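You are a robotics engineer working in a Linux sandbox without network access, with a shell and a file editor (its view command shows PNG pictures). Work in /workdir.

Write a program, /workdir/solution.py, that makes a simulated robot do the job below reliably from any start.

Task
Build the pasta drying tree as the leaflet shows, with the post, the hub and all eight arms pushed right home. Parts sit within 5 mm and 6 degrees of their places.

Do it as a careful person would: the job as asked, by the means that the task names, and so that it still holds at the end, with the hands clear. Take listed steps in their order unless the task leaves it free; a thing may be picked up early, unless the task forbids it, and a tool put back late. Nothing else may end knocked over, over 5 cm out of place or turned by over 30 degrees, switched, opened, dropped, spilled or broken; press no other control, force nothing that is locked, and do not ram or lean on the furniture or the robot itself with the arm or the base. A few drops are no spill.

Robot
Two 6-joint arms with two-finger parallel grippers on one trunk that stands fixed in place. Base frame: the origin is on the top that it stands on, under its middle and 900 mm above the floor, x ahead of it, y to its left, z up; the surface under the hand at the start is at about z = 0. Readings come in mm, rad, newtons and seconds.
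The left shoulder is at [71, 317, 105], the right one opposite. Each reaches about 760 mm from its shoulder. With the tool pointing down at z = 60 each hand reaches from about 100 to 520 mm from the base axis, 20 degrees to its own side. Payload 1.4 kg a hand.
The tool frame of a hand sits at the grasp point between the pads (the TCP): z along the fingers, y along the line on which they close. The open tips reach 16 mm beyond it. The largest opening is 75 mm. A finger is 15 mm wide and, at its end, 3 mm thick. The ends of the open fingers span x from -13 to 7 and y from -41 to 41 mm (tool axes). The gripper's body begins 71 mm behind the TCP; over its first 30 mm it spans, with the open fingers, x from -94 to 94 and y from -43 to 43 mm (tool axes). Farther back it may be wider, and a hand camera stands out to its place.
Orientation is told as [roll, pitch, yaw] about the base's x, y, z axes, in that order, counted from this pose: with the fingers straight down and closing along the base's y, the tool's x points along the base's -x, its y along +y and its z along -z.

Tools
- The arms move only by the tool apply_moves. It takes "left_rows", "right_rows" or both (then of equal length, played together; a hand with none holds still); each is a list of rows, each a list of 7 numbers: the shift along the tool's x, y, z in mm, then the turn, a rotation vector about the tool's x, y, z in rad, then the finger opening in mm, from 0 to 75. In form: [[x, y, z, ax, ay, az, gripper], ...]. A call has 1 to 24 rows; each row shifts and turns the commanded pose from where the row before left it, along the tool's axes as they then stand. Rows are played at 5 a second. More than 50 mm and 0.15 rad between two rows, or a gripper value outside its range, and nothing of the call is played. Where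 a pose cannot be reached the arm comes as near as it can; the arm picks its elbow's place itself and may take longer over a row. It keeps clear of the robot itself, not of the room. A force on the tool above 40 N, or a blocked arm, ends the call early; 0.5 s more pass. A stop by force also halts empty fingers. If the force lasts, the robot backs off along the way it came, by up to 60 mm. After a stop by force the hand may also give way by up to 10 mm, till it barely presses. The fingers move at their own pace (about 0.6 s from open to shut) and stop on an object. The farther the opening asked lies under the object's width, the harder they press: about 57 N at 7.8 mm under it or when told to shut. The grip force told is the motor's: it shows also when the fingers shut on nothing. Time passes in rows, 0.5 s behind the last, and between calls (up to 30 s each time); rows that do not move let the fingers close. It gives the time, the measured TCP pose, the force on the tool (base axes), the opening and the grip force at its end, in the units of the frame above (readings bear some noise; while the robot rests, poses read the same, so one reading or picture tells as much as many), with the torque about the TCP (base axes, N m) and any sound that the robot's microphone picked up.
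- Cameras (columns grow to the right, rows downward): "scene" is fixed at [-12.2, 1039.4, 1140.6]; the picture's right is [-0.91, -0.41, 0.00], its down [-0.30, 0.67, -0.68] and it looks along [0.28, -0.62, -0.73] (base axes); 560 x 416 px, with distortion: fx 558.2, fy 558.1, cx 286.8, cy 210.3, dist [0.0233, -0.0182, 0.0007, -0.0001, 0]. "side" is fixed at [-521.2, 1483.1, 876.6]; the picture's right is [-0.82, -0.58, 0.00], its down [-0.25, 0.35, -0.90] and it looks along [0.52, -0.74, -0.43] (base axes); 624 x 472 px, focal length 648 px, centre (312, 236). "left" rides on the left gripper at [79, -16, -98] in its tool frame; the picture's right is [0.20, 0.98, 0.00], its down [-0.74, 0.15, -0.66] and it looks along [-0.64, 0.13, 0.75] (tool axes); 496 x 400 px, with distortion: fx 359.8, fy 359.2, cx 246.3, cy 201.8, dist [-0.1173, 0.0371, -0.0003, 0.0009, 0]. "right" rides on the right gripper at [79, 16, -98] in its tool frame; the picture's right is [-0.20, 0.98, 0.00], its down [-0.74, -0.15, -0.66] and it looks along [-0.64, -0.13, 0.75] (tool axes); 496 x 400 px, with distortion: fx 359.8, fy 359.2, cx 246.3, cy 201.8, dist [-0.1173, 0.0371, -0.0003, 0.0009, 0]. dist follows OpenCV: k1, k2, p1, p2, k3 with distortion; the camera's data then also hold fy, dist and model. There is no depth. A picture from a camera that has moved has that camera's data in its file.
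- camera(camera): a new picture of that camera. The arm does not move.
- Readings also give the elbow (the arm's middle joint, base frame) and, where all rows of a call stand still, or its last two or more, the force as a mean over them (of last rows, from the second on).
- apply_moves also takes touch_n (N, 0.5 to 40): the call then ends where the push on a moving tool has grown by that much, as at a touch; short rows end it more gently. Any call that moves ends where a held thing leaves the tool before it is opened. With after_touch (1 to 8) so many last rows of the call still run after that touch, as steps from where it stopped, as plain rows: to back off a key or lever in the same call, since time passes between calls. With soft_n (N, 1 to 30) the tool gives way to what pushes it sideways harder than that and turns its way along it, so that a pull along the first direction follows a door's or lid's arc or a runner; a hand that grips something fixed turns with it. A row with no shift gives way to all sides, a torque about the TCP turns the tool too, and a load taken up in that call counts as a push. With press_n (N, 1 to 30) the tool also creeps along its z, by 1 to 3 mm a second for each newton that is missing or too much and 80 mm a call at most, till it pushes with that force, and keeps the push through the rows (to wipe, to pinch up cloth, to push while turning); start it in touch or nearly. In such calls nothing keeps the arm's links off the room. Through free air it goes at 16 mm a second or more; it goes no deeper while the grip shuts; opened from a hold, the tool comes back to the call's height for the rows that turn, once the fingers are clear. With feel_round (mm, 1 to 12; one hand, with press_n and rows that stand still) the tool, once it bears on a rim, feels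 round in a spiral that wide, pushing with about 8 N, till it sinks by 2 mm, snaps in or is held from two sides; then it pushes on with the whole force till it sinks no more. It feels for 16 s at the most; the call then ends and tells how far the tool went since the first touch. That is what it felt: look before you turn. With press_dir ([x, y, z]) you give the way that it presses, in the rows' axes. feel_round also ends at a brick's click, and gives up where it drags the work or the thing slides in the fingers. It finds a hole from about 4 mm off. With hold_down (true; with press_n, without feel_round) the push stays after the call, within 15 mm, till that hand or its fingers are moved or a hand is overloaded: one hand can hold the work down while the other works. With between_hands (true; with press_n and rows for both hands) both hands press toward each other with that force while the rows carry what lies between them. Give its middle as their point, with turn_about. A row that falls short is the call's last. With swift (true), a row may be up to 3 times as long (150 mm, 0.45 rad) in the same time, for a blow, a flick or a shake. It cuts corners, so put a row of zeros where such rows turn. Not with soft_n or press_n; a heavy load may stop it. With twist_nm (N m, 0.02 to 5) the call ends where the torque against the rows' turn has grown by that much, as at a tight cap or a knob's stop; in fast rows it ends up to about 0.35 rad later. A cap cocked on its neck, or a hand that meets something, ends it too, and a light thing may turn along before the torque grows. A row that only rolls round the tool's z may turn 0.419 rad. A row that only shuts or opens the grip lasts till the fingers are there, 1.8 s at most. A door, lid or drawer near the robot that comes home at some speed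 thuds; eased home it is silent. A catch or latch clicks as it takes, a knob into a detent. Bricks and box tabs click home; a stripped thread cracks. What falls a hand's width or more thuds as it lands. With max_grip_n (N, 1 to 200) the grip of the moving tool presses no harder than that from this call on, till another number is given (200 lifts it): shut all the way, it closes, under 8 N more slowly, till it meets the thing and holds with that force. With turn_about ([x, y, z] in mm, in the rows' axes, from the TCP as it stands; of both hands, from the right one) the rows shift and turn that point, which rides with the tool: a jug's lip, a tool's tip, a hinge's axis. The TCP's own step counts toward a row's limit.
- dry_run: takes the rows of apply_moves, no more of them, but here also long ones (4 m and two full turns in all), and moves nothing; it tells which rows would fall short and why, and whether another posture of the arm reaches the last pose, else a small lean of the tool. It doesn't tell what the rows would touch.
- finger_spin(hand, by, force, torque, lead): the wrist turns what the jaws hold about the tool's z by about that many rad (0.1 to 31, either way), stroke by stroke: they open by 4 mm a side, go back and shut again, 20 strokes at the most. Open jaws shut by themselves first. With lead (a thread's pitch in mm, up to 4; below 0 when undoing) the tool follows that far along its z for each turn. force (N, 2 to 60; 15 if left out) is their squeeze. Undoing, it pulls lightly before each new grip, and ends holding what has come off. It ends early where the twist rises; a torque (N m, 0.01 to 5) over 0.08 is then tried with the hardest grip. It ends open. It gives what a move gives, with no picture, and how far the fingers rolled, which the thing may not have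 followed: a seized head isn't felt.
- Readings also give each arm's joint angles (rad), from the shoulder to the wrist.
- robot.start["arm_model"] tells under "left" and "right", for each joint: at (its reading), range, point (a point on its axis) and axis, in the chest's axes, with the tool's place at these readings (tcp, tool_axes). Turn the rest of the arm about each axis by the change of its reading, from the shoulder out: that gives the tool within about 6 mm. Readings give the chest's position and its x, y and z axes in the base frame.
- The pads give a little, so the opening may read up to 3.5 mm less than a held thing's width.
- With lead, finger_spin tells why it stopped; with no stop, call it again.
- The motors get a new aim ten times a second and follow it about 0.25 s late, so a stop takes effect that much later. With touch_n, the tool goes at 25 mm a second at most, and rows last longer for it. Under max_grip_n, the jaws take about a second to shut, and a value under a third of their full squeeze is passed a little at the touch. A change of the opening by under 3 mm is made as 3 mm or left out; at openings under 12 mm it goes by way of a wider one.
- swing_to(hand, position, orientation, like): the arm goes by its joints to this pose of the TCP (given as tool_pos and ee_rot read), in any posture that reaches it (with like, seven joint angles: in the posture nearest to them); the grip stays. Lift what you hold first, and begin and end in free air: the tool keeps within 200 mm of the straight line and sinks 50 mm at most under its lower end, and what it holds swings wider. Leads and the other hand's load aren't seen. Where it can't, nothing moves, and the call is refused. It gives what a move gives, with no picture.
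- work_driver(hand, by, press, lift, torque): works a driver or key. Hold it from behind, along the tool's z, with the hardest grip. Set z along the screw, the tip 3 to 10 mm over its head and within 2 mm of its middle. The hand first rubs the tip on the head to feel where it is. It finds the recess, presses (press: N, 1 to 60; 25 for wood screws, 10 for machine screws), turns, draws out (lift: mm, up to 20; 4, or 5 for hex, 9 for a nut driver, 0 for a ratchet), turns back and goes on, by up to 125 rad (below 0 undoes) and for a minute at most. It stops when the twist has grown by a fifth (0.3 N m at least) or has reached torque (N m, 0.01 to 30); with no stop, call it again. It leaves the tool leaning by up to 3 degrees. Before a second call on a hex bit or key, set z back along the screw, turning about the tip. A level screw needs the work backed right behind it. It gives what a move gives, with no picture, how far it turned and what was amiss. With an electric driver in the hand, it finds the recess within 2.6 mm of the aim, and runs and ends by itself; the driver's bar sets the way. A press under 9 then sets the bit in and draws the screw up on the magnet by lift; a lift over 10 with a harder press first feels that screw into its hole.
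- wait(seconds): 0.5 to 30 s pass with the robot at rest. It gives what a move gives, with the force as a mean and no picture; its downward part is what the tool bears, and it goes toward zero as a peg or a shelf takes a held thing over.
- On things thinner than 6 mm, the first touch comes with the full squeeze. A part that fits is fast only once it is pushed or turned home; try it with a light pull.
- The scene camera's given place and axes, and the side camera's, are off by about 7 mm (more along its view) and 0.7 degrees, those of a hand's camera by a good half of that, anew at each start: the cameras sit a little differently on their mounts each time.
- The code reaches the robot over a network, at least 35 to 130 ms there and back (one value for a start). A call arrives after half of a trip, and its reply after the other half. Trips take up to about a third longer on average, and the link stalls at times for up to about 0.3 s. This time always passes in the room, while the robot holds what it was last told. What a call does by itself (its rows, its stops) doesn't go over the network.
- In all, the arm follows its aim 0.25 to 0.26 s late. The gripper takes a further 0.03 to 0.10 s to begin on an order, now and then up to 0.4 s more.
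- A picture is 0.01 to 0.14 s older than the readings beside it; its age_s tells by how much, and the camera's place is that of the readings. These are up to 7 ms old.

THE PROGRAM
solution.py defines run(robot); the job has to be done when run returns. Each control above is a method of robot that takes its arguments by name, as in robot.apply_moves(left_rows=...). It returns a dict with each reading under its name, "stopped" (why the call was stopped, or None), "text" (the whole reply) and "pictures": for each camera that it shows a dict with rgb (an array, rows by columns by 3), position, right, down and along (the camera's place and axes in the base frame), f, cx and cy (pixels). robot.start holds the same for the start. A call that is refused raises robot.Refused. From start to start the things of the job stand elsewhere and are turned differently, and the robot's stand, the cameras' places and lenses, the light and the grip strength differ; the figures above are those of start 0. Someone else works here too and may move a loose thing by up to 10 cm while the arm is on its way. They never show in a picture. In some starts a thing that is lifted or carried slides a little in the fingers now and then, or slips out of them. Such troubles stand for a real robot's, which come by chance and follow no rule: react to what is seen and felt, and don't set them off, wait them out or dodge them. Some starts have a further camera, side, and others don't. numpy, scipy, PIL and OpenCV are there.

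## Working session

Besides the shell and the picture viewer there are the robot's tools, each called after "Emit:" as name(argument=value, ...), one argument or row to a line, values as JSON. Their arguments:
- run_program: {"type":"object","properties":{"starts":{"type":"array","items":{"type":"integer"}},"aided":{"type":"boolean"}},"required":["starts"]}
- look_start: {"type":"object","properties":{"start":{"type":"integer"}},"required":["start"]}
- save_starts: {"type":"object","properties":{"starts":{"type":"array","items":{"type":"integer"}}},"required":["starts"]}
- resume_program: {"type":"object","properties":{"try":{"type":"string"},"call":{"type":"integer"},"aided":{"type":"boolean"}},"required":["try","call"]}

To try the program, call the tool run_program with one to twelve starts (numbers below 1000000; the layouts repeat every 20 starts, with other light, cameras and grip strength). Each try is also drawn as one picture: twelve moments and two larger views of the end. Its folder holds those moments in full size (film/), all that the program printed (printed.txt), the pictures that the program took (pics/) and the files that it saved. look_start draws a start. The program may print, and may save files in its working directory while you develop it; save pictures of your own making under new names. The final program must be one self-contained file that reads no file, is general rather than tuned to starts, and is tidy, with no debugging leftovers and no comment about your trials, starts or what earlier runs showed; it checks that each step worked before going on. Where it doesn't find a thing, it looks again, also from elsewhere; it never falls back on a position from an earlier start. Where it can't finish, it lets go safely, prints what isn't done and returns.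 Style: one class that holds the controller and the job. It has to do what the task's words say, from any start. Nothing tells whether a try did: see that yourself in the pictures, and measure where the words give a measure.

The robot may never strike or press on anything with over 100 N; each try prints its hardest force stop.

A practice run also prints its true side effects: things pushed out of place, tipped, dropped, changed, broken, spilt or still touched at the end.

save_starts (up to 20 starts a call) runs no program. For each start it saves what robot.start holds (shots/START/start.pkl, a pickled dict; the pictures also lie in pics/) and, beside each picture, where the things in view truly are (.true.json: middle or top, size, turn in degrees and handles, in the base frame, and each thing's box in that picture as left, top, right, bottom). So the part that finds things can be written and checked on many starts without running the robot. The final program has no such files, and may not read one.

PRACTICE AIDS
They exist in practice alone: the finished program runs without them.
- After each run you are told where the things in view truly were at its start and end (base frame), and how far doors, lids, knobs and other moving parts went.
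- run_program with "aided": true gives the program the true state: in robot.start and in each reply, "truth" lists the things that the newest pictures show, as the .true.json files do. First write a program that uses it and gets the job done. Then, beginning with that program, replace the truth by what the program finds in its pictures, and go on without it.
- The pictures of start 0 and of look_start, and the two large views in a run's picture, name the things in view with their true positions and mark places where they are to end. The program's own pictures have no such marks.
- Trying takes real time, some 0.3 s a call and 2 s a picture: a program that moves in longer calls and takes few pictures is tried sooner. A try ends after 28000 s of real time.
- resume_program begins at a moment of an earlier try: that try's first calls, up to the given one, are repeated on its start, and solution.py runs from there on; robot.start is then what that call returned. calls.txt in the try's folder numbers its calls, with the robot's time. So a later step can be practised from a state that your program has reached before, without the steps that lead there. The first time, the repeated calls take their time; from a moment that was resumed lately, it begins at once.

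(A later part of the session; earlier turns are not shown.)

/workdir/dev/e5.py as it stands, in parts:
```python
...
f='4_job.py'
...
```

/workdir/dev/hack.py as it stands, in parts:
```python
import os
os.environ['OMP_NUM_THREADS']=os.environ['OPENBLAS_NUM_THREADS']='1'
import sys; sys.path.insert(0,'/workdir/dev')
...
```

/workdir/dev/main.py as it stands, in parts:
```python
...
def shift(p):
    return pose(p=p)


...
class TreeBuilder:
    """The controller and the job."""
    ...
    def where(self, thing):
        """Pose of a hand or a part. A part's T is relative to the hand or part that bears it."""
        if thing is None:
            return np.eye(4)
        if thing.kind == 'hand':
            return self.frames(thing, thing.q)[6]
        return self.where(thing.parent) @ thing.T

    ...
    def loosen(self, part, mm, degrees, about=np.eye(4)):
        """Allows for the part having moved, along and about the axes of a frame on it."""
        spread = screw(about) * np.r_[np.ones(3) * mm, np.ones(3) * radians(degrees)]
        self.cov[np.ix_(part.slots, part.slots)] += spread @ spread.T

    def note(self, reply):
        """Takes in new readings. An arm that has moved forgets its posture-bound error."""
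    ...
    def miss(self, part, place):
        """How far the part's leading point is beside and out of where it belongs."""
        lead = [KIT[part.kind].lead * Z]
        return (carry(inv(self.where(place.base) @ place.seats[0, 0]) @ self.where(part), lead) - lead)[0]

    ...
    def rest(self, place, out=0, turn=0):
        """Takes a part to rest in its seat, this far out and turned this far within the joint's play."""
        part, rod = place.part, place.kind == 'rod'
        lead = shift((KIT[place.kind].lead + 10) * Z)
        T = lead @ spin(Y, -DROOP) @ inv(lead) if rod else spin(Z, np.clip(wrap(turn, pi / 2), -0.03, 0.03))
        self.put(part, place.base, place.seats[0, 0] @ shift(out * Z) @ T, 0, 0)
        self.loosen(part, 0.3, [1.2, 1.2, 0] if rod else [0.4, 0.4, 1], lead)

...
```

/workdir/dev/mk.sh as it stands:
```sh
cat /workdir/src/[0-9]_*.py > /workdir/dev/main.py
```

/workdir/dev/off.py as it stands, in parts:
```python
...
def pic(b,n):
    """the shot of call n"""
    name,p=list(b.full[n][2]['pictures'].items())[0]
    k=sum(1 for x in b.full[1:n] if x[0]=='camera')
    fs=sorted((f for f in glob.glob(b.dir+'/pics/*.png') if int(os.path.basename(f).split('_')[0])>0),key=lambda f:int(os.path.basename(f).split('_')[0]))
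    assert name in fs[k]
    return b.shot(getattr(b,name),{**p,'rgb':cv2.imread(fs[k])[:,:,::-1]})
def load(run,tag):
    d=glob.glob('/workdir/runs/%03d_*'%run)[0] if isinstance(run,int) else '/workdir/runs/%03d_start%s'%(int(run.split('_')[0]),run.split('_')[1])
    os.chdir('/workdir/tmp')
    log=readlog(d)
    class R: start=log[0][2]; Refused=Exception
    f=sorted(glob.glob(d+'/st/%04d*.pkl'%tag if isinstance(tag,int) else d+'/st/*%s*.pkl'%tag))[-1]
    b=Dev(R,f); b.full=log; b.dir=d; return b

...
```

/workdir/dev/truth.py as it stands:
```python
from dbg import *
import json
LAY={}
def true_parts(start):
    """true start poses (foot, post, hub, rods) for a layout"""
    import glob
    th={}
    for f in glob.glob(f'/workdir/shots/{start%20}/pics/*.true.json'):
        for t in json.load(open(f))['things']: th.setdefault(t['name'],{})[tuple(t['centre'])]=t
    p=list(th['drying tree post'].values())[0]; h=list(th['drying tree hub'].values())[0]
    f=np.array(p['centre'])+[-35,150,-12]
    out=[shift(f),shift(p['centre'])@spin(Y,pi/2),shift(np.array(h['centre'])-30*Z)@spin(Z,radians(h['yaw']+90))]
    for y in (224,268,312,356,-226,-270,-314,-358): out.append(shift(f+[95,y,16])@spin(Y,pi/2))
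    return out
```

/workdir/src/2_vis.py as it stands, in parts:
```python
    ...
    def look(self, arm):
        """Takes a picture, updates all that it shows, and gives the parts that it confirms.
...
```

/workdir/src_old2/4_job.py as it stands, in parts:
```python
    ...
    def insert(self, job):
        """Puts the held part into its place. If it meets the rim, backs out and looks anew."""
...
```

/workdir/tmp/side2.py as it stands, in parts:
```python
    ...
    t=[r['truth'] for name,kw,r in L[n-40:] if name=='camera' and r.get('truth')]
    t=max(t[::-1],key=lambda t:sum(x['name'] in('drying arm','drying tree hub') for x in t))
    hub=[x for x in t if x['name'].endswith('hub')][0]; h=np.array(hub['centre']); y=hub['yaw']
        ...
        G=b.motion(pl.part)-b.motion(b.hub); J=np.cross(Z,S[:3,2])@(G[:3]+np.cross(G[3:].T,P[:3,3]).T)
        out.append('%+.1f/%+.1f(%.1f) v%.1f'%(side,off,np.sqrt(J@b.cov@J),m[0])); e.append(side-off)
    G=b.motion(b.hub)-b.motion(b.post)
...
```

```bash
cd /workdir; cat src/2_vis.py
```

```text
    # ---------------------------------------------------------------- vision

    def shot(self, arm, picture):
        """A picture with its lens. The fingers are grey, so the first pictures of them tell the
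        camera's colour cast, which is taken out. A clipped red stays as warm as wood."""
        raw = picture['rgb'].astype(np.float32)
        shot = Rec(arm=arm, image=raw, holes=True, size=np.array(raw.shape[1::-1]), f=picture['f'],
                   focal=np.array([picture['f'], picture.get('fy', picture['f'])]),
                   centre=np.array([picture['cx'], picture['cy']]), dist=picture.get('dist', np.zeros(5)))
        if len(arm.tints) < 5:
            inside = np.vstack([(s[:, None] + s + s.mean(0)) / 3 for s in self.finger_solids(arm.width)[1:5:3]])
            grey = np.median(self.colours(shot, self.pixels(shot, carry(inv(self.mount(arm)), inside))), (0, 1))
            arm.tints.append((grey + 10) / (grey[1] + 10))
        red, green, blue = np.moveaxis(raw * np.float32(USUAL_TINT / np.median(arm.tints, 0)), -1, 0)
        red = np.where(raw[..., 0] > 250, np.maximum(red, np.minimum(1.2 * green, raw[..., 0])), red)
        shot.image = np.dstack([red, green, blue])
        return shot

    @staticmethod
    def pixels(shot, points):
        """Pixels of points in the camera's frame."""
        x, y = np.moveaxis(points[..., :2] / np.maximum(points[..., 2:], 1), -1, 0)
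        k1, k2, p1, p2, k3 = shot.dist
        r = np.minimum(x * x + y * y, 1.5)
        gain = 1 + r * (k1 + r * (k2 + r * k3))
        return shot.centre + shot.focal * np.stack([x * gain + 2 * p1 * x * y + p2 * (r + 2 * x * x),
                                                    y * gain + 2 * p2 * x * y + p1 * (r + 2 * y * y)], -1)

    @staticmethod
    def colours(shot, pixels):
        u, v = np.moveaxis(pixels.astype(np.float32), -1, 0)
        return cv2.remap(shot.image, u.copy(), v.copy(), cv2.INTER_LINEAR, borderMode=cv2.BORDER_REPLICATE)

    @staticmethod
    def likeness(kind, colours):
        """A measure that is higher on that kind of surface than around it."""
        red, green, blue = np.moveaxis(colours, -1, 0)
        if kind == 'wood':
            return 3 * (red - (green + blue) / 2) / (red + green + blue + 60)
        if kind == 'red':
            return 3 * (red - green) / (red + green + blue + 60)
        return -0.5 * np.log(colours.max(-1) + 30)

    @staticmethod
    def finger_solids(width):
        """Three convex pieces for each finger, and the gripper's body."""
        solids = [np.array([[x, side * (width / 2 + y), z] for x0, x1, y0, y1, z in FINGER[k:k + 2]
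                            for x, y in ((x0, y0), (x1, y0), (x1, y1), (x0, (y0 + y1) / 2 - 1.4))])
                  for side in (-1, 1) for k in range(3)]
        return solids + [np.vstack([square(1, z) * [54, 66, 1] - 40 * X for z in (-66, -90)])]

    @staticmethod
    def hull(points):
        """The outline of a convex solid in the camera's frame, as far as it is in front."""
        front, back = points[points[:, 2] >= 15], points[points[:, 2] < 15]
        if len(front) < 3:
            return None
        if len(back):
            a, b = (side[::1 + len(side) // 40] for side in (front, back))
            ways = b[:, None] - a
            front = np.vstack([front, *(a + ways * (15 - a[:, 2:]) / ways[..., 2:])])
        flat = (1000 * front[:, :2] / front[:, 2:]).astype(np.float32)
        return front[cv2.convexHull(flat, returnPoints=False)[:, 0]]

    @staticmethod
    def beyond(outline, points):
        """How far (rad) points are seen outside an outline."""
        sides = unit(np.cross(np.roll(outline, -1, 0), outline))
        return (unit(points) @ sides.T).max(1)

    @staticmethod
    def trace(outline, step):
        """Points along an outline, evenly spaced as seen, and the outline's direction there."""
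        ahead = np.roll(outline, -1, 0)
        lengths = norm(unit(ahead) - unit(outline), axis=1)
        ends = np.cumsum(lengths)
        at = np.arange(step / 2, ends[-1], step)
        k = np.searchsorted(ends, at)
        t = 1 - (ends[k] - at) / lengths[k]
        a, b = norm(outline[k], axis=1), norm(ahead[k], axis=1)
        t = t * a / (t * a + (1 - t) * b)
        return outline[k] + t[:, None] * (ahead - outline)[k], unit(ahead - outline)[k]

    def outlines(self, shot):
        """Outlines of the own fingers and of all parts and their holes, in the camera's frame."""
        arm = shot.arm
        view, found = inv(self.eye(arm)), []
        for k, solid in enumerate(self.finger_solids(arm.width)):
            kind = 'finger' if k in (0, 1, 3, 4) else 'mask'
            found.append((arm, kind, self.hull(carry(inv(self.mount(arm)), solid))))
        for part in self.known():
            T = view @ self.where(part)
            for kind, solid in KIT[part.kind].solids:
                behind = kind == 'red' and inv(T)[2, 3] < HOLE_LEVEL
                found.append((part, 'mask' if behind else kind, self.hull(carry(T, solid))))
            for face, rim in KIT[part.kind].holes:
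                face = T @ face
                if shot.holes and face[2, 3] > 40 and unit(face[:3, 3]) @ face[:3, 2] < -0.4:
                    found.append((part, 'hole', self.hull(carry(face, rim))))
        return [Rec(owner=owner, kind=kind, line=line) for owner, kind, line in found
                if line is not None and len(line) > 2]

    @staticmethod
    def screened(eye, points, balls):
        """Which points are hidden from the eye by spheres."""
        points, centres = points - eye, balls[:, :3] - eye
        ahead = unit(points) @ centres.T
        along = np.clip(ahead, 0, norm(points, axis=1)[:, None])
        return ((centres ** 2).sum(1) + along ** 2 - 2 * along * ahead < (balls[:, 3] + 1) ** 2).any(1)

    def in_view(self, shot, points):
        """Which points lie in the picture and not behind a robot arm."""
        pixels = self.pixels(shot, points)
        seen = (points[:, 2] > 20) & (pixels > 4).all(1) & (pixels < shot.size - 5).all(1)
        arm, other = shot.arm, self.other(shot.arm)
        balls = np.vstack(self.balls(arm, arm.q)[:2] + self.balls(other, other.q, other.width))
        seen[seen] = ~self.screened(0, points[seen], carry_balls(inv(self.eye(arm)), balls))
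        return seen

    def edges(self, shot, things):
        """Visible edge points of these things, each with how the state shifts it in the picture
        (flow) and across its edge (J)."""
        arm, outlines = shot.arm, self.outlines(shot)
        eye, eye_motion, edges = self.eye(arm), self.motion(arm), []
        eye_motion[:, arm.slots[MOUNT]] = screw(eye)
        for shape in outlines:
            if shape.kind == 'mask' or shape.owner not in things:
                continue
            points, ways = self.trace(shape.line, (2.5 if shape.kind == 'hole' else 4) / shot.f)
            seen = self.in_view(shot, points)
            for other in outlines:
                if other is not shape and seen.any() and self.may_hide(other, shape):
                    margin = 5 if other.owner is arm and shape.owner is not arm else 2.5
                    seen[seen] = self.beyond(other.line, points[seen]) > margin / shot.f
            if not seen.any():
                continue
            points, ways = points[seen], ways[seen]
            pixels = self.pixels(shot, points)
            slopes = np.stack([(self.pixels(shot, points + 0.01 * a) - pixels) / 0.01 for a in (X, Y, Z)], -1)
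            normals = unit(np.einsum('nij,nj->ni', slopes, ways))[:, ::-1] * [1, -1]
            push, levers = slopes @ eye[:3, :3].T, carry(eye, points)[:, None]
            flow = np.dstack([push, np.cross(levers, push)]) @ (self.motion(shape.owner) - eye_motion)
            J, bias = np.einsum('ni,nij->nj', normals, flow), shape.kind in ('wood', 'red')
            J[:, arm.slots[BIAS]] = bias
            noise = np.hypot(0.3, (0.4 if shape.kind == 'hole' else 0.12) * shot.f / points[:, 2])
            edges.append(Rec(owner=shape.owner, kind=shape.kind, normals=normals, flow=flow, J=J,
                             noise=noise, pixels=pixels + normals * bias * arm.errors[BIAS]))
        return edges

    @staticmethod
    def may_hide(other, shape):
        """Whether an edge is of no use where it overlaps this other outline."""
        if other.kind == 'hole':
            return False
        if shape.kind == 'finger':
            return other.owner is shape.owner
        if shape.kind in ('hole', 'red'):
            under = other.owner.kind == 'foot' or other.owner.kind == 'post' and shape.owner.parent
            return other.owner is not shape.owner and not under
        return True

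    def profiles(self, shot, edge, reach):
        """Colours across an edge at half-pixel steps, and how like an edge each step is."""
        steps = np.arange(-2 * reach - 5, 2 * reach + 6) / 2
        across = edge.pixels[:, None] + steps[:, None] * edge.normals[:, None]
        aside = (edge.normals[:, ::-1] * [1, -1])[:, None]
        colours = sum(self.colours(shot, across + k * aside) for k in (-1, 0, 1)) / 3
        like = self.likeness(edge.kind, colours)
        return colours, like[:, 3:-7] - like[:, 7:-3]

    def locate_edge(self, shot, edge, reach):
        """Sets how far out each point's edge is in the picture, and whether there is one."""
        colours, response = self.profiles(shot, edge, reach)
        steps = np.arange(-2 * reach, 2 * reach + 1) / 2
        best = (response * np.exp(-0.5 * (steps / reach) ** 2)).argmax(1)
        rows = np.arange(len(best))
        window = colours[rows[:, None], best[:, None] + np.arange(11)]
        inner, outer = window[:, :2].mean(1), window[:, -2:].mean(1)
        change = inner - outer
        share = np.einsum('nkc,nc->nk', window[:, 2:-2] - outer[:, None], change)
        share /= (change ** 2).sum(1)[:, None] + 1e-6
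        edge.offset = steps[best] - 1.75 + 0.5 * share.clip(-0.1, 1.1).sum(1)
        found = (response[rows, best] > 0.09) & (norm(change, axis=1) > 22)
        edge.found = found & (sum(np.roll(found, k) for k in range(-3, 4)) >= 6)
        edge.wooden = (self.likeness('wood', colours[:, [0, -1]]) > 0.16).all(1)
        middle = colours[:, 2 * reach + 1:2 * reach + 10]
        edge.pale = np.where(edge.found, (edge.offset < 0) & (outer.sum(1) > inner.sum(1)),
                             norm(middle[:, 4:] - middle[:, :-4], axis=-1).max(1) > 22)

    def lock_on(self, shot, edges):
        """The likeliest change of state that lays uncertain edges on those of the picture.
        It is sought by random draws, on the picture blurred less and less."""
        J, flow, pixels, normals = gather(edges, 'J', 'flow', 'pixels', 'normals')
        values, vectors = np.linalg.eigh(self.cov)
        root = vectors * np.sqrt(values.clip(0))
        ways = root @ np.linalg.svd(J @ root, full_matrices=False)[2][:8].T
        spread, mean, scatter = norm(J @ ways, axis=1).max(), np.zeros(ways.shape[1]), 1.4
        if spread < 2:
            return np.zeros(self.size)
        kinds, layer = np.unique([edge.kind for edge in edges for _ in edge.J], return_inverse=True)
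        few = slice(None, None, 1 + len(J) // 400)
        moves, pixels, normals, layer = (a[few] for a in (flow @ ways, pixels, normals, layer))
        likes = [self.likeness(kind, shot.image) for kind in kinds]
        for blur in np.geomspace(max(spread / 2.5, 1.5), 1.2, int(3 + np.log2(spread))):
            down, right = np.gradient([cv2.GaussianBlur(like, (0, 0), blur) for like in likes], axis=(1, 2))
            draws = mean + np.dot(self.rng.normal(size=(1500, len(mean))), scatter)
            draws[0] = mean
            u, v = np.rint(pixels + np.tensordot(draws, moves, (1, 2))).clip(0, shot.size - 1).astype(int).T
            at = layer[:, None], v, u
            response = -2.5 * blur * (right[at] * normals[:, :1] + down[at] * normals[:, 1:])
            score = few.step * response.clip(0, 0.25).sum(0) - 0.15 * (draws ** 2).sum(1)
            elite = draws[np.argsort(-score)[:30]]
            mean, scatter = elite[0], np.linalg.cholesky(np.cov(elite.T) + 1e-4 * np.eye(len(mean))).T
        return ways @ mean

    def align(self, shot, things, search):
        """Moves the state until the things' edges match. Gives the edges, the new covariance
        and the surprise: the square of how many spreads the state had to move."""
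        total, cov, surprise = np.zeros(self.size), self.cov, 0
        edges = self.edges(shot, things)
        if search and edges:
            total = self.lock_on(shot, edges)
            self.nudge(total)
        for reach in (9, 6, 4, 3, 3):
            edges = self.edges(shot, things)
            if not edges:
                break
            for edge in edges:
                self.locate_edge(shot, edge, reach)
            J, offset, noise = gather(edges, 'J', 'offset', 'noise')
            trust = np.concatenate([edge.found / (3 + edge.found.sum() / 25) for edge in edges])
            member = np.repeat(np.eye(len(edges)), [len(edge.J) for edge in edges], 0)
            # Each outline may also seem too fat or thin as a whole, the post's most: its faces glare.
            fatness = np.array([1.2 if edge.owner is self.post else 0.33 for edge in edges])
            step = np.zeros(self.size)
            for width in np.geomspace(reach / 2, max(0.7, reach / 6), 3):
                weight = trust / (noise * (1 + ((offset - J @ step) / np.hypot(width, noise)) ** 2)) ** 2
                shared = member * weight[:, None]
                gain = J.T * weight - (J.T @ shared / (shared.sum(0) + fatness ** -2)) @ shared.T
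                info = gain @ J
                cov = np.linalg.solve(np.eye(self.size) + self.cov @ info, self.cov)
                step = cov @ (gain @ offset + info @ total) - total
            self.nudge(step)
            total += step
            surprise = total @ gain @ (offset - J @ step)
        return edges, (cov + cov.T) / 2, surprise

    def snapshot(self):
        return self.cov.copy(), [arm.errors for arm in self.arms], [part.T for part in self.parts]

    def restore(self, snapshot):
        self.cov = snapshot[0].copy()
        for arm, errors in zip(self.arms, snapshot[1]):
            arm.errors = errors
        for part, T in zip(self.parts, snapshot[2]):
            part.T = T

    def fit(self, shot, things, search=True, strict=False):
        """Updates the filter from a picture. Gives the things that it confirms and refutes."""
        before, things, refuted = self.snapshot(), list(things), []
        while True:
            edges, cov, shot.surprise = self.align(shot, things, search)
            support = np.array([self.support(thing, edges, strict) for thing in things])
            bad = support < (0.8 if strict else 0.55)
            if not bad.any() and shot.surprise < 80:
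                self.cov = cov
                if shot.surprise > 30:  # the arm is less well known than was thought
                    self.cov[shot.arm.slots, shot.arm.slots] += 0.01 * ARM_ERRORS ** 2
                return [thing for thing, share in zip(things, support) if share > 0], refuted
            if not bad.any() or (support > 0.8).sum() < 2:  # the fit as a whole is in doubt
                bad = np.arange(len(things)) == np.nan_to_num(support, nan=2).argmin()
            refuted += [thing for thing, out in zip(things, bad) if out]
            things = [thing for thing in things if thing not in refuted]
            self.restore(before)

    @staticmethod
    def support(thing, edges, strict):
        """The share of a thing's outline that is there, leaving out wood seen against wood or
        paled by glare. A bar's sides fit anywhere along it, so its ends count apart."""
        hits, counts = np.zeros(2), np.zeros(2)
        for edge in (edge for edge in edges if edge.owner is thing):
            hit = edge.found & (abs(edge.offset) < 0.8 + edge.noise)
            counted = hit | ~(edge.wooden | edge.pale & (not strict)) & (edge.kind == 'wood')
            end = abs(edge.J[:, thing.slots[2]]) > 0.25 if thing.kind in ('post', 'rod') else hit
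            hits += hit.sum(), (edge.found & (abs(edge.offset) < 2.5) & end).sum()
            counts += counted.sum(), (counted & end).sum()
        if counts[0] < (30 if strict else 12):
            return np.nan
        if hits[1] < 2 and (strict or counts[1] > 5):
            return 0
        return hits[0] / counts[0]

    def best_pose(self, shot, part, poses):
        """Of poses with the same outline, takes the one whose holes the picture shows best."""
        scores = []
        for part.T in poses:
            rims = [self.profiles(shot, edge, 2)[1].max(1).clip(0, 0.25)
                    for edge in self.edges(shot, [part]) if edge.kind == 'hole']
            scores.append(np.concatenate(rims + [np.zeros(10)]).mean())
        part.T = poses[np.argmax(scores)]
        return max(scores) - min(scores)

    def top_view(self, shot, level, kind):
        """The picture laid flat at a height, 2 mm a cell: +1 on that kind of surface, -1 on
        its ground, 0 where it is hidden or shows a known part. Also gives the place of cell (0, 0)."""
        grid = np.stack(np.broadcast_arrays(np.arange(40, 700, 2.0), np.arange(-560, 900, 2.0)[:, None],
                                            level), -1)
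        points = carry(inv(self.eye(shot.arm)), grid)
        coarse = points[1::3, 1::3]
        free = self.in_view(shot, coarse.reshape(-1, 3)).reshape(coarse.shape[:2])
        free = np.pad(np.kron(free, np.ones((3, 3), bool)), (0, 2))[:len(grid), :grid.shape[1]]
        for shape in self.outlines(shot):
            if shape.kind != 'hole':
                free[free] = self.beyond(shape.line, points[free]) > 3 / shot.f
        colours = self.colours(shot, self.pixels(shot, points))
        like = self.likeness(kind, colours)
        if kind == 'wood':
            green = -self.likeness('red', colours)
            flat = free * (np.clip(10 * like - 0.5, 0, 1) - np.clip(15 * green - 0.6, 0, 1))
        else:
            flat = free * np.clip(10 * like - 5.5, -1, 1)
        x, y, w, h = cv2.boundingRect(free.astype(np.uint8))
        return flat[y:y + max(h, 1), x:x + max(w, 1)].astype(np.float32), grid[y, x]

    def spot_round(self, shot, level, kind, radius):
        """The best guess, if any, for the middle of a disc at this height."""
        flat, corner = self.top_view(shot, level, kind)
        r = 2 * np.hypot(*np.mgrid[-60:61, -60:61]) / radius
        core, rim = (cv2.filter2D(flat, -1, mask / mask.sum(), borderType=cv2.BORDER_CONSTANT)
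                     for mask in (r < 0.9, (r > 1.1) & (r < 1.1 + 16 / radius)))
        score = (core - rim) * (core > 0.55) * (rim < -0.35)
        row, column = np.unravel_index(score.argmax(), score.shape)
        return [corner + [2 * column, 2 * row, 0]] if score.max() > 0 else []

    def spot_bars(self, shot, level, length, width):
        """Guesses for the poses of bars that lie at this height, best first."""
        flat, corner = self.top_view(shot, level, 'wood')
        size, middle = int(np.hypot(*flat.shape)) + 60, (np.array(flat.shape[::-1]) - 1) / 2
        guesses = []
        for yaw in np.arange(0, pi, radians(2.5)):
            back = 1.0 * spin(Z, yaw)[:2, :3]
            back[:, 2] = middle - back[:, :2].sum(1) * size / 2
            turned = cv2.warpAffine(flat, back, (size, size), flags=cv2.INTER_LINEAR | cv2.WARP_INVERSE_MAP)
            strip, tip = cv2.blur(turned, (length // 4 * 2 - 1, 3)), cv2.blur(turned, (5, 3))
            aside, ahead = int(0.4 * width + 2), length // 4 + 3
            flanks = -np.maximum(np.roll(strip, aside, 0), np.roll(strip, -aside, 0))
            ends = sum(np.roll(tip, k * (ahead - 7), 1) - np.roll(tip, k * ahead, 1) for k in (-1, 1))
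            score = (np.minimum(strip, flanks) + 0.1 * ends) * (ends > 1) * (flanks > 0.3) * (strip > 0.45)
            for row, column in np.argwhere((score > 0) & (score == cv2.dilate(score, np.ones((15, 41))))):
                centre = corner + np.r_[2 * back @ [column, row, 1], 0]
                guesses.append((score[row, column], shift(centre) @ spin(Z, yaw) @ spin(Y, pi / 2)))
        best = []
        for _, T in sorted(guesses, key=lambda guess: -guess[0]):
            if all(norm(carry(inv(other), [T[:3, 3]])[0] / [99, 20, length / 2]) > 1 for other in best):
                best.append(T)
        return best

    def discover(self, shot):
        """Searches a picture for the parts whose place isn't known."""
        for kind in KIT:
            missing = [part for part in self.parts if part.kind == kind and part.T is None]
            if not missing:
                continue
            if kind == 'foot':
                guesses = [shift(p - 20 * Z) for p in self.spot_round(shot, BOARD + 20, 'wood', 80)]
            elif kind == 'hub':
                guesses = [shift(p - KNOB_LEVEL * Z)
                           for p in self.spot_round(shot, BOARD + KNOB_LEVEL, 'red', 15)]
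            else:
                guesses = self.spot_bars(shot, BOARD + 12, *((260, 24) if kind == 'post' else (170, 12)))
            for T in guesses:
                if missing and self.adopt(shot, missing[0], T):
                    missing.pop(0)

    def adopt(self, shot, part, T):
        """Tries a guess for a part that lies loose, and keeps it if the picture bears it out."""
        before = self.snapshot()
        height, tilt = (0.5, 0.15) if part.kind == 'foot' else (6, 2)
        self.put(part, None, T, 0, 0)
        self.loosen(part, [25, 25, height], [tilt, tilt, 8], about=pose(T[:3, :3].T))
        shot.holes = False
        good = part in self.fit(shot, [part], search=False, strict=True)[0]
        shot.holes = True
        if good and part.kind in ('foot', 'hub'):
            period = pi / 2 if part.kind == 'foot' else pi / 4
            good = self.best_pose(shot, part, part.T @ spin(Z, np.arange(-8, 8) / 16 * period)) > 0.03
            good = good and part in self.fit(shot, [part], search=False)[0]
        if not good:
            self.restore(before)
        return good

    def root(self, part):
        """The lowest part of those that are joined with this one."""
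        return self.root(part.parent) if part.parent in self.parts else part

    def family(self, root):
        return [part for part in self.known() if self.root(part) is root]

    def shake(self, part, mm):
        """Allows for a part having slid in the fingers, on the board or in its seat."""
        if part.parent in self.arms:
            scale, frame = ([1, 0.05, 1], [0.15, 1.2, 0.15]), inv(part.T)
        elif part.parent is None:
            scale, frame = ([1, 1, 0.02], [0.02, 0.02, 0.5]), pose(self.where(part)[:3, :3].T)
        else:
            scale, frame = ([0.05, 0.05, 1], [0.25, 0.25, 0.4]), shift(KIT[part.kind].lead * Z)
        self.loosen(part, *mm * np.array(scale), frame)

    def forget(self, part):
        part.last, part.T, part.parent, part.absent = self.where(part)[:3, 3], None, None, 0

    def snap(self, arm):
        return self.shot(arm, self.robot.camera(camera=arm.name)['pictures'][arm.name])

    def refit(self, shot, root, refuted, seen):
        """Seeks refuted parts close by, with those they are joined to. Gives the parts it confirms."""
        family, before = self.family(root), self.snapshot()
        sizes = (5, 12) if root.parent or len(family) > 1 else (6,)
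        if len(family) > 1 and not any(part in seen for part in family):
            sizes += (45,)  # the whole tree may have been moved
        for mm in sizes:
            for part in family:
                self.shake(part, mm if part is root else min(mm, 12) / (1 if part in refuted and mm < 45 else 5))
            found = self.fit(shot, family)[0]
            if any(part in found for part in refuted) and (mm < 45 or len(found) > 1):
                return found
            self.restore(before)
        return []

    def wanted(self, part):
        return self.job is not None and part is self.job.part

    def match(self, shot, part):
        """How well a bar's outline matches the picture, and whether one of its ends does."""
        counts = np.zeros(4)
        for edge in self.edges(shot, [part]):
            self.locate_edge(shot, edge, 3)
            hit, end = edge.found & (abs(edge.offset) < 2.5), abs(edge.J[:, part.slots[2]]) > 0.25
            counts += hit.sum(), (~(hit | edge.wooden | edge.pale)).sum(), (hit & end).sum(), end.sum()
        return counts @ [1, -0.5, 1, 0], counts[2] >= max(3, counts[3] / 2)

    def slid(self, shot, part):
        """How far a bar has slid along itself. Its sides don't show that, so its ends are sought."""
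        seated = part.parent in self.parts
        unsure = np.trace(self.doubt(part, part.parent, Z)) > 1 if seated else self.wanted(part)
        if part is self.hub or not unsure:
            return 0
        start, (score, ended) = part.T, self.match(shot, part)
        scores, reach = {0: score + 25}, 0 if ended else 24 if seated else 99
        for way in range(-reach, reach, 3):
            part.T = start @ shift(way * Z)
            score, ended = self.match(shot, part)
            if abs(way) > 3 and (ended or part.parent is None):
                scores[way] = score + 15 * ended - abs(way) / 20
        part.T = start
        return max(scores, key=scores.get)

    def look(self, arm):
        """Takes a picture, updates all that it shows, and gives the parts that it confirms.
        A part that isn't where it was is sought close by; a loose one is else forgotten."""
        shot, before, eye = self.snap(arm), self.snapshot(), self.eye(arm)
        # From afar one rod in a rack is easily taken for the next.
        things = [part for part in self.known() if part.kind != 'rod' or part.parent
                  or norm((self.where(part) - eye)[:3, 3]) < 450]
        seen, refuted = self.fit(shot, things)
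        ways = [self.slid(shot, part) for part in things]
        if any(ways):
            self.restore(before)
            for part, way in zip(things, ways):
                part.T = part.T @ shift(way * Z)
                self.loosen(part, 6 * bool(way) * Z, 0)
            self.tell('   SLID', [(self.parts.index(part), way) for part, way in zip(things, ways) if way])
            before = self.snapshot()
            seen, refuted = self.fit(shot, things)
        if len(refuted) > 1:  # more likely the camera is off than that all these have moved
            after = self.snapshot()
            self.restore(before)
            self.cov[arm.slots[DRIFT], arm.slots[DRIFT]] += radians(0.6) ** 2
            found, missed = self.fit(shot, things)
            if len(found) > len(seen):
                seen, refuted = found, missed
            else:
                self.restore(after)
        for root in [part for part in self.parts if part in map(self.root, refuted)]:
            seen += self.refit(shot, root, refuted, seen)
        for part in self.known():
            part.absent = 0 if part in seen else part.absent + (part in refuted)
            if part.absent > (not self.wanted(part)) and part.parent is None and self.family(part) == [part]:
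                self.forget(part)
        missing = [part for part in self.parts if part.T is None]
        self.discover(shot)
        return seen + [part for part in missing if part.T is not None]
```

```bash
cd /workdir; cat dev/rep.py; cat dev/off.py; cat dev/mock.py; cat dev/ed.py; ls runs/040_start101/st | tail -8; tail -32 runs/040_start101/out.txt | cut -c1-200; ls runs/040_start101/pics | tail -4
```

```text
from off import *
def replay(run,n,show=False):
    b=load(run,n-1); s=pic(b,n); b.snap=lambda arm:s; log=[]
    f=b.fit
    def fit(shot,things,**k):
        r=f(shot,things,**k); log.append('%.0f'%shot.surprise+('-'+','.join(b.nm(p) for p in r[1]) if r[1] else '')); return r
    b.fit=fit; b.discover=lambda shot:None; b.forget=lambda part:None
    P=[None if p.T is None else inv(b.eye(s.arm))@b.where(p) for p in b.parts]; ab=[p.absent for p in b.parts]
    t=time.process_time(); seen=TreeBuilder.look(b,s.arm); e=b.eye(s.arm)
    d=' '.join('%s:%.1f'%(b.nm(p),norm((inv(e)@b.where(p)-T)[:3,3])) for p,T in zip(b.parts,P) if p in seen)
    bad=[b.nm(p) for p,T,a in zip(b.parts,P,ab) if T is not None and (p.T is None or p.absent>a)]
    print(run,n,d,'ABSENT %s'%bad if bad else '','| fits',' '.join(log),'%.1fs'%(time.process_time()-t),flush=True)
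    if show:
        im=overlay(b,s,1); cv2.putText(im,f'{run}:{n}',(3,14),0,.5,(255,255,0)); return im
def looks(run):
    d='/workdir/runs/%03d_start%s'%(int(run.split('_')[0]),run.split('_')[1])
    return [int(l.split()[1]) for l in open(d+'/out.txt') if l.startswith('look ')]
if __name__=='__main__':
    ims=[]
    for x in sys.argv[1:]:
        r,ns=x.split(':')
        if ns=='all':
            for n in looks(r): replay(r,n)
        else: ims+=[replay(r,int(n),True) for n in ns.split(',')]
    if ims:
        ims+=[ims[0]*0]*(-len(ims)%4); cv2.imwrite('/workdir/tmp/m.png',np.vstack([np.hstack(ims[k:k+4]) for k in range(0,len(ims),4)]))
import sys; sys.path.insert(0,'/workdir/dev')
from dbg import *
import glob
def readlog(d):
    f=open(d+'/log.pkl','rb'); L=[]
    try:
        while True: L.append(pickle.load(f))
    except EOFError: pass
    return L[0] if isinstance(L[0],list) else L
def pic(b,n):
    """the shot of call n"""
    name,p=list(b.full[n][2]['pictures'].items())[0]
    k=sum(1 for x in b.full[1:n] if x[0]=='camera')
    fs=sorted((f for f in glob.glob(b.dir+'/pics/*.png') if int(os.path.basename(f).split('_')[0])>0),key=lambda f:int(os.path.basename(f).split('_')[0]))
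    assert name in fs[k]
    return b.shot(getattr(b,name),{**p,'rgb':cv2.imread(fs[k])[:,:,::-1]})
def load(run,tag):
    d=glob.glob('/workdir/runs/%03d_*'%run)[0] if isinstance(run,int) else '/workdir/runs/%03d_start%s'%(int(run.split('_')[0]),run.split('_')[1])
    os.chdir('/workdir/tmp')
    log=readlog(d)
    class R: start=log[0][2]; Refused=Exception
    f=sorted(glob.glob(d+'/st/%04d*.pkl'%tag if isinstance(tag,int) else d+'/st/*%s*.pkl'%tag))[-1]
    b=Dev(R,f); b.full=log; b.dir=d; return b

def track(b,a,n0,n1,tip=np.zeros(3),frame=np.eye(3)):
    """commanded and read motion of a tool point over calls n0..n1 of the log"""
    cmd=b.chain(a,a.sent)[6]; off=0
    P0=carry(b.reading(b.full[n0][2],a.name),[tip])[0]
    for n in range(n0+1,n1+1):
        name,kw,r=b.full[n]
        if a.name+'_rows' not in kw: continue
        for row in kw[a.name+'_rows']: cmd=cmd@twist(row[:6])
        T=b.reading(r,a.name)
        print(n,len(kw[a.name+'_rows']),'cmd',(carry(cmd,[tip])[0]-P0)@frame,'read',(carry(T,[tip])[0]-P0)@frame,'dq',np.degrees(b.solve(a,T)-b.solve(a,cmd)),'F',r[a.name+'_contact_force'])
import sys; sys.path.insert(0,'/workdir/dev')
from truth import *
class Mock:
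    Refused=KeyError
    def __init__(s,start):
        s.start=pickle.load(open(f'/workdir/shots/{start%20}/start.pkl','rb'))
        s.T={n:TreeBuilder.reading(s.start,n) for n in ('left','right')}; s.w={n:75. for n in s.T}; s.calls=0; s.rows=0; s.b=None
    def reply(s):
        r={'stopped':None}
        for n,T in s.T.items():
            r[n+'_tool_pos']=T[:3,3]; r[n+'_ee_rot']=Rotation.from_matrix((T@inv(DOWN))[:3,:3]).as_euler('xyz'); r[n+'_gripper_width']=s.w[n]
        return r
    def apply_moves(s,**k):
        s.calls+=1
        for key,rows in k.items():
            if not key.endswith('rows'): continue
            n=key[:-5]; s.rows+=len(rows)
            for row in rows:
                assert norm(row[:3])<=50 and norm(row[3:6])<=0.15,row
                s.T[n]=s.T[n]@twist(row[:6]); s.w[n]=row[6] or KIT[s.b.job.part.kind].width-1
        return s.reply()
    def dry_run(s,**k): return {'text':'every row is in reach'}
    def wait(s,**k): return s.reply()
class B(TreeBuilder):
    looks=0
    def survey(s):
        for p,T in zip(s.parts,true_parts(s.layout)): s.put(p,None,T,.1,.1)
        s.measure_bench()
        for a in s.arms: s.park(a)
    def look(s,arm): s.looks+=1; s.cov=np.eye(s.size)*1e-9; return s.known()
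    def view(s,arm,points,*a):
        r=super().view(arm,points,*a)
        if 'view' in VERB:
            d=np.mean(points,0)-s.eye(arm)[:3,3]; print('      view',unit(d),round(norm(d)),'' if r else 'NONE')
        return r
    def snap(s,arm): pass
    def lag(s,job): return 0
    def route(s,arm,goal):
        t=time.time(); w=super().route(arm,goal)
        if w is None: print('NOWAY',arm.name,np.degrees(arm.goal).round(),np.degrees(goal).round(),s.clearance(arm,np.array([arm.goal,goal])),[f.name for f in traceback.extract_stack()[-7:-3]])
        if time.time()-t>4: print('   slow route',round(time.time()-t))
        return w
    def best_pose(s,*a): return 1
    def tell(s,*w):
        if w[0]=='trouble' and not isinstance(w[1],RuntimeError): traceback.print_exc()
        if w[0].strip() in VERB: print(*w)
VERB=sys.argv[2].split(',') if len(sys.argv)>2 else ['job']
if __name__=='__main__':
  for st in eval(sys.argv[1]):
    t=time.time(); r=Mock(st); b=r.b=B(r); b.layout=st; b.build()
    print('START',st,'done',sum(bool(p.part) for p in b.places),'calls',r.calls,'rows',r.rows,'looks',b.looks,'cpu',round(time.time()-t),b.where(b.foot)[:2,3],np.degrees(wrap(untwist(b.where(b.foot))[5],pi/2)).round())
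def sub(f,a,b):
    f='/workdir/src/'+f; s=open(f).read(); assert s.count(a)==1,(f,s.count(a),a); open(f,'w').write(s.replace(a,b))
def cut(f,start,end,b):
    """replace from the line that holds start up to (not including) the one that holds end (None: end of file)"""
    f='/workdir/src/'+f; s=open(f).read(); assert s.count(start)==1,(f,s.count(start),start)
    i=s.rfind('\n',0,s.index(start))+1; j=len(s) if end is None else s.rfind('\n',0,s.index(end,i+len(start)))+1
    open(f,'w').write(s[:i]+b+s[j:])
0470job.pkl
0472.pkl
0474.pkl
0476.pkl
0478.pkl
0480.pkl
0483.pkl
0485.pkl
   lag [0.33 0.04 2.54] [ 0.88  1.88 -7.54] True True
         hub [354. 190. 284.] yaw -14.0 tilt 2 | r103.2 dz-3 az-148 tilt83
== mark 466 job t 1245.1
look 467 l foot:0.3 hub:1.8 rod3:1.0 rod4:0.5 rod6:1.8 rod8:2.7 rod9:3.3 rod10:2.1   | 4 1.2s
look 470 r foot:1.6 post:1.2 rod4:1.8 rod5:1.0 rod6:1.4 rod7:1.0 rod9:0.9 rod10:1.3   | 21 1.2s
   inspect 7 2 1.7 0.38 0
         hub [348. 184. 284.] yaw -14.0 tilt 0 | r102.9 dz-6 az-148 tilt84
== mark 470 job t 1255.0
look 471 l foot:0.2 hub:0.1 rod3:0.7 rod4:2.1 rod6:2.1 rod7:0.3 rod8:1.8 rod9:2.0 rod10:1.0   | 8 1.2s
look 473 r hub:1.5 rod3:1.3 rod5:1.3 rod6:1.9 rod10:1.1   | 8 1.0s
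look 475 l hub:2.4 rod3:1.7 rod4:3.2 rod6:2.7   | 14 1.2s
look 477 r hub:0.8 rod3:1.1 rod5:0.6 rod6:1.0 rod7:1.6 rod8:1.0 rod9:0.8 rod10:0.6   | 5 0.8s
look 479 l foot:1.7 hub:0.9 rod3:1.5 rod4:0.9 rod5:0.8 rod6:1.4 rod10:0.7   | 13 0.8s
look 481 r post:0.5 hub:0.3 rod3:0.5 rod4:0.4 rod5:0.4 rod7:0.1 rod8:0.7 rod9:0.2 rod10:0.3   | 5 1.0s
look 484 l foot:1.0 hub:0.6 rod3:0.6 rod4:0.6 rod6:0.7 rod8:3.9 rod9:0.9 rod10:0.7   | 14 0.8s
look 486 r post:1.5 hub:1.2 rod3:1.2 rod4:1.4 rod5:1.3 rod6:1.5 rod7:1.1 rod8:0.9 rod9:1.5 rod10:1.2   | 14 0.9s
   inspect 2 8 1.0 0.45 0
         hub [348. 184. 284.] yaw -14.0 tilt 0 | r103.2 dz-7 az-12 tilt85
   inspect 3 8 1.0 0.63 0
         hub [348. 184. 284.] yaw -14.0 tilt 0 | r104.0 dz-7 az33 tilt95
   inspect 4 8 0.3 0.49 0
         hub [348. 184. 284.] yaw -14.0 tilt 0 | r103.3 dz-7 az75 tilt85
   inspect 5 8 1.6 0.59 0
         hub [348. 184. 284.] yaw -14.0 tilt 0 | r103.5 dz-7 az123 tilt85
   inspect 6 8 0.9 0.69 0
         hub [348. 184. 284.] yaw -14.0 tilt 0 | r102.4 dz-7 az168 tilt85
   inspect 7 8 1.3 0.32 0
         hub [348. 184. 284.] yaw -14.0 tilt 0 | r102.9 dz-6 az-148 tilt84
   inspect 8 8 -0.3 0.4 0
         hub [348. 184. 284.] yaw -14.0 tilt 0 | r103.4 dz-7 az-102 tilt85
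   inspect 9 8 0.6 0.69 0
         hub [348. 184. 284.] yaw -14.0 tilt 0 | r103.2 dz-7 az-56 tilt85
829_left.json
829_left.png
832_right.json
832_right.png
```

```bash
cd /workdir; sh dev/mk.sh; cat > tmp/side3.py <<'E'
import os
os.environ['OMP_NUM_THREADS']=os.environ['OPENBLAS_NUM_THREADS']='1'
import sys; sys.path.insert(0,'/workdir/dev')
from off import *
from multiprocessing import Pool
def sides(b):
    H=b.where(b.hub); out=[]
    for pl in b.places[2:]:
        S=H@pl.seats[0,0]; out.append(np.cross(Z,S[:3,2])@(b.where(pl.part)-S)[:3,3])
    return np.array(out)
def truth(b):
    t=[r['truth'] for name,kw,r in b.full[-40:] if name=='camera' and r.get('truth')]
    t=max(t[::-1],key=lambda t:sum(x['name'] in('drying arm','drying tree hub') for x in t))
    hub=[x for x in t if x['name'].endswith('hub')][0]; h=np.array(hub['centre']); y=hub['yaw']; H=b.where(b.hub); out=[]
    for pl in b.places[2:]:
        P=b.where(pl.part)
        x=min((x for x in t if x['name']=='drying arm'),key=lambda x:norm(x['centre']-h-(P[:3,3]-H[:3,3]-30*Z)))
        d=np.array(x['centre'])-h; a=np.degrees(np.arctan2(d[1],d[0])); out.append(np.radians((a-y+22.5)%45-22.5)*np.hypot(*d[:2]))
    return np.array(out)
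def one(run):
    res=[]
    for yaw,ang,piv in VARS:
        r=run.replace('start','').lstrip('0'); b=load(r,'job'); n0=b.base_call
        b.loosen(b.hub,0,yaw*Z)
        for pl in b.places[2:]:
            out=max(b.miss(pl.part,pl)[2],0); b.rest(pl,out)
            b.cov[pl.part.slots]=0; b.cov[:,pl.part.slots]=0
            b.loosen(pl.part,0.3,[ang,1.2,0],shift((-85+piv)*Z)); b.loosen(pl.part,3*Z,0)
        for n in range(n0+1,len(b.full)):
            name,kw,rep=b.full[n]
            if name=='camera':
                s=pic(b,n); b.snap=lambda arm:s; TreeBuilder.look(b,s.arm)
            else: b.note(rep)
        e=sides(b)-truth(b); res.append((e.mean(),e.std()))
    return res,truth(b).mean()
VARS=eval(sys.argv[1])
if __name__=='__main__':
    runs=[r for r in sorted(os.listdir('/workdir/runs')) if r[:3] in('040','042')]
    R=Pool(os.cpu_count()).map(one,runs)
    for run,(res,m) in zip(runs,R): print(run,'true mean %+.1f |'%m,' '.join('%+.1f(%.1f)'%x for x in res))
    M=np.array([[x[0] for x in res] for res,m in R]); print('rms',np.sqrt((M**2).mean(0)),'mean',M.mean(0))
E
nproc; time python tmp/side3.py "[(0,1.2,10),(2,4,10),(2,4,0),(2,4,20)]"
```

```text
2
   SLID [(3, -6)]
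   SLID [(3, -12)]
   SLID [(3, -6)]
   SLID [(3, -15)]
040_start100 true mean -0.0 | -1.2(0.5) +0.7(0.5) +1.6(0.5) +0.3(0.5)
040_start101 true mean +2.9 | -2.2(0.5) -1.3(0.5) -0.5(0.5) -1.8(0.6)
040_start102 true mean +0.8 | -0.0(0.6) +0.5(0.6) +1.3(0.6) +0.1(0.6)
040_start103 true mean -0.1 | -0.0(0.4) -0.6(0.4) -1.2(0.4) -0.3(0.4)
040_start104 true mean +0.1 | +0.0(0.4) +0.6(0.4) +1.1(0.4) +0.4(0.4)
040_start106 true mean +1.8 | -1.6(0.5) -1.0(0.5) -0.8(0.5) -1.2(0.5)
040_start122 true mean +0.0 | -0.4(0.5) -0.1(0.5) -0.0(0.5) +0.1(0.5)
040_start62 true mean +0.5 | -0.3(0.3) +0.1(0.3) +0.5(0.4) -0.0(0.3)
042_start102 true mean +0.3 | +0.1(0.4) +0.3(0.4) +0.6(0.4) +0.1(0.4)
042_start103 true mean +2.1 | -1.9(0.5) -0.6(0.5) +0.3(0.5) -1.1(0.5)
042_start105 true mean +0.8 | +0.1(0.3) +0.5(0.4) +1.1(0.5) -0.0(0.4)
042_start107 true mean -0.1 | +0.7(0.4) +0.4(0.4) +0.1(0.4) +0.3(0.4)
042_start110 true mean -0.2 | +0.2(0.5) +0.3(0.5) +0.4(0.5) +0.2(0.5)
042_start111 true mean +0.2 | -0.4(0.6) -0.9(0.6) -1.5(0.6) -0.7(0.6)
042_start113 true mean +0.4 | +0.0(0.3) -0.5(0.3) -0.5(0.4) -0.5(0.3)
042_start114 true mean +0.6 | +0.2(0.4) +0.5(0.3) +1.1(0.4) +0.1(0.4)
rms [0.91 0.64 0.91 0.66] mean [-0.41 -0.08  0.22 -0.26]
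real	6m9.733s
user	12m1.078s
sys	0m5.566s
```

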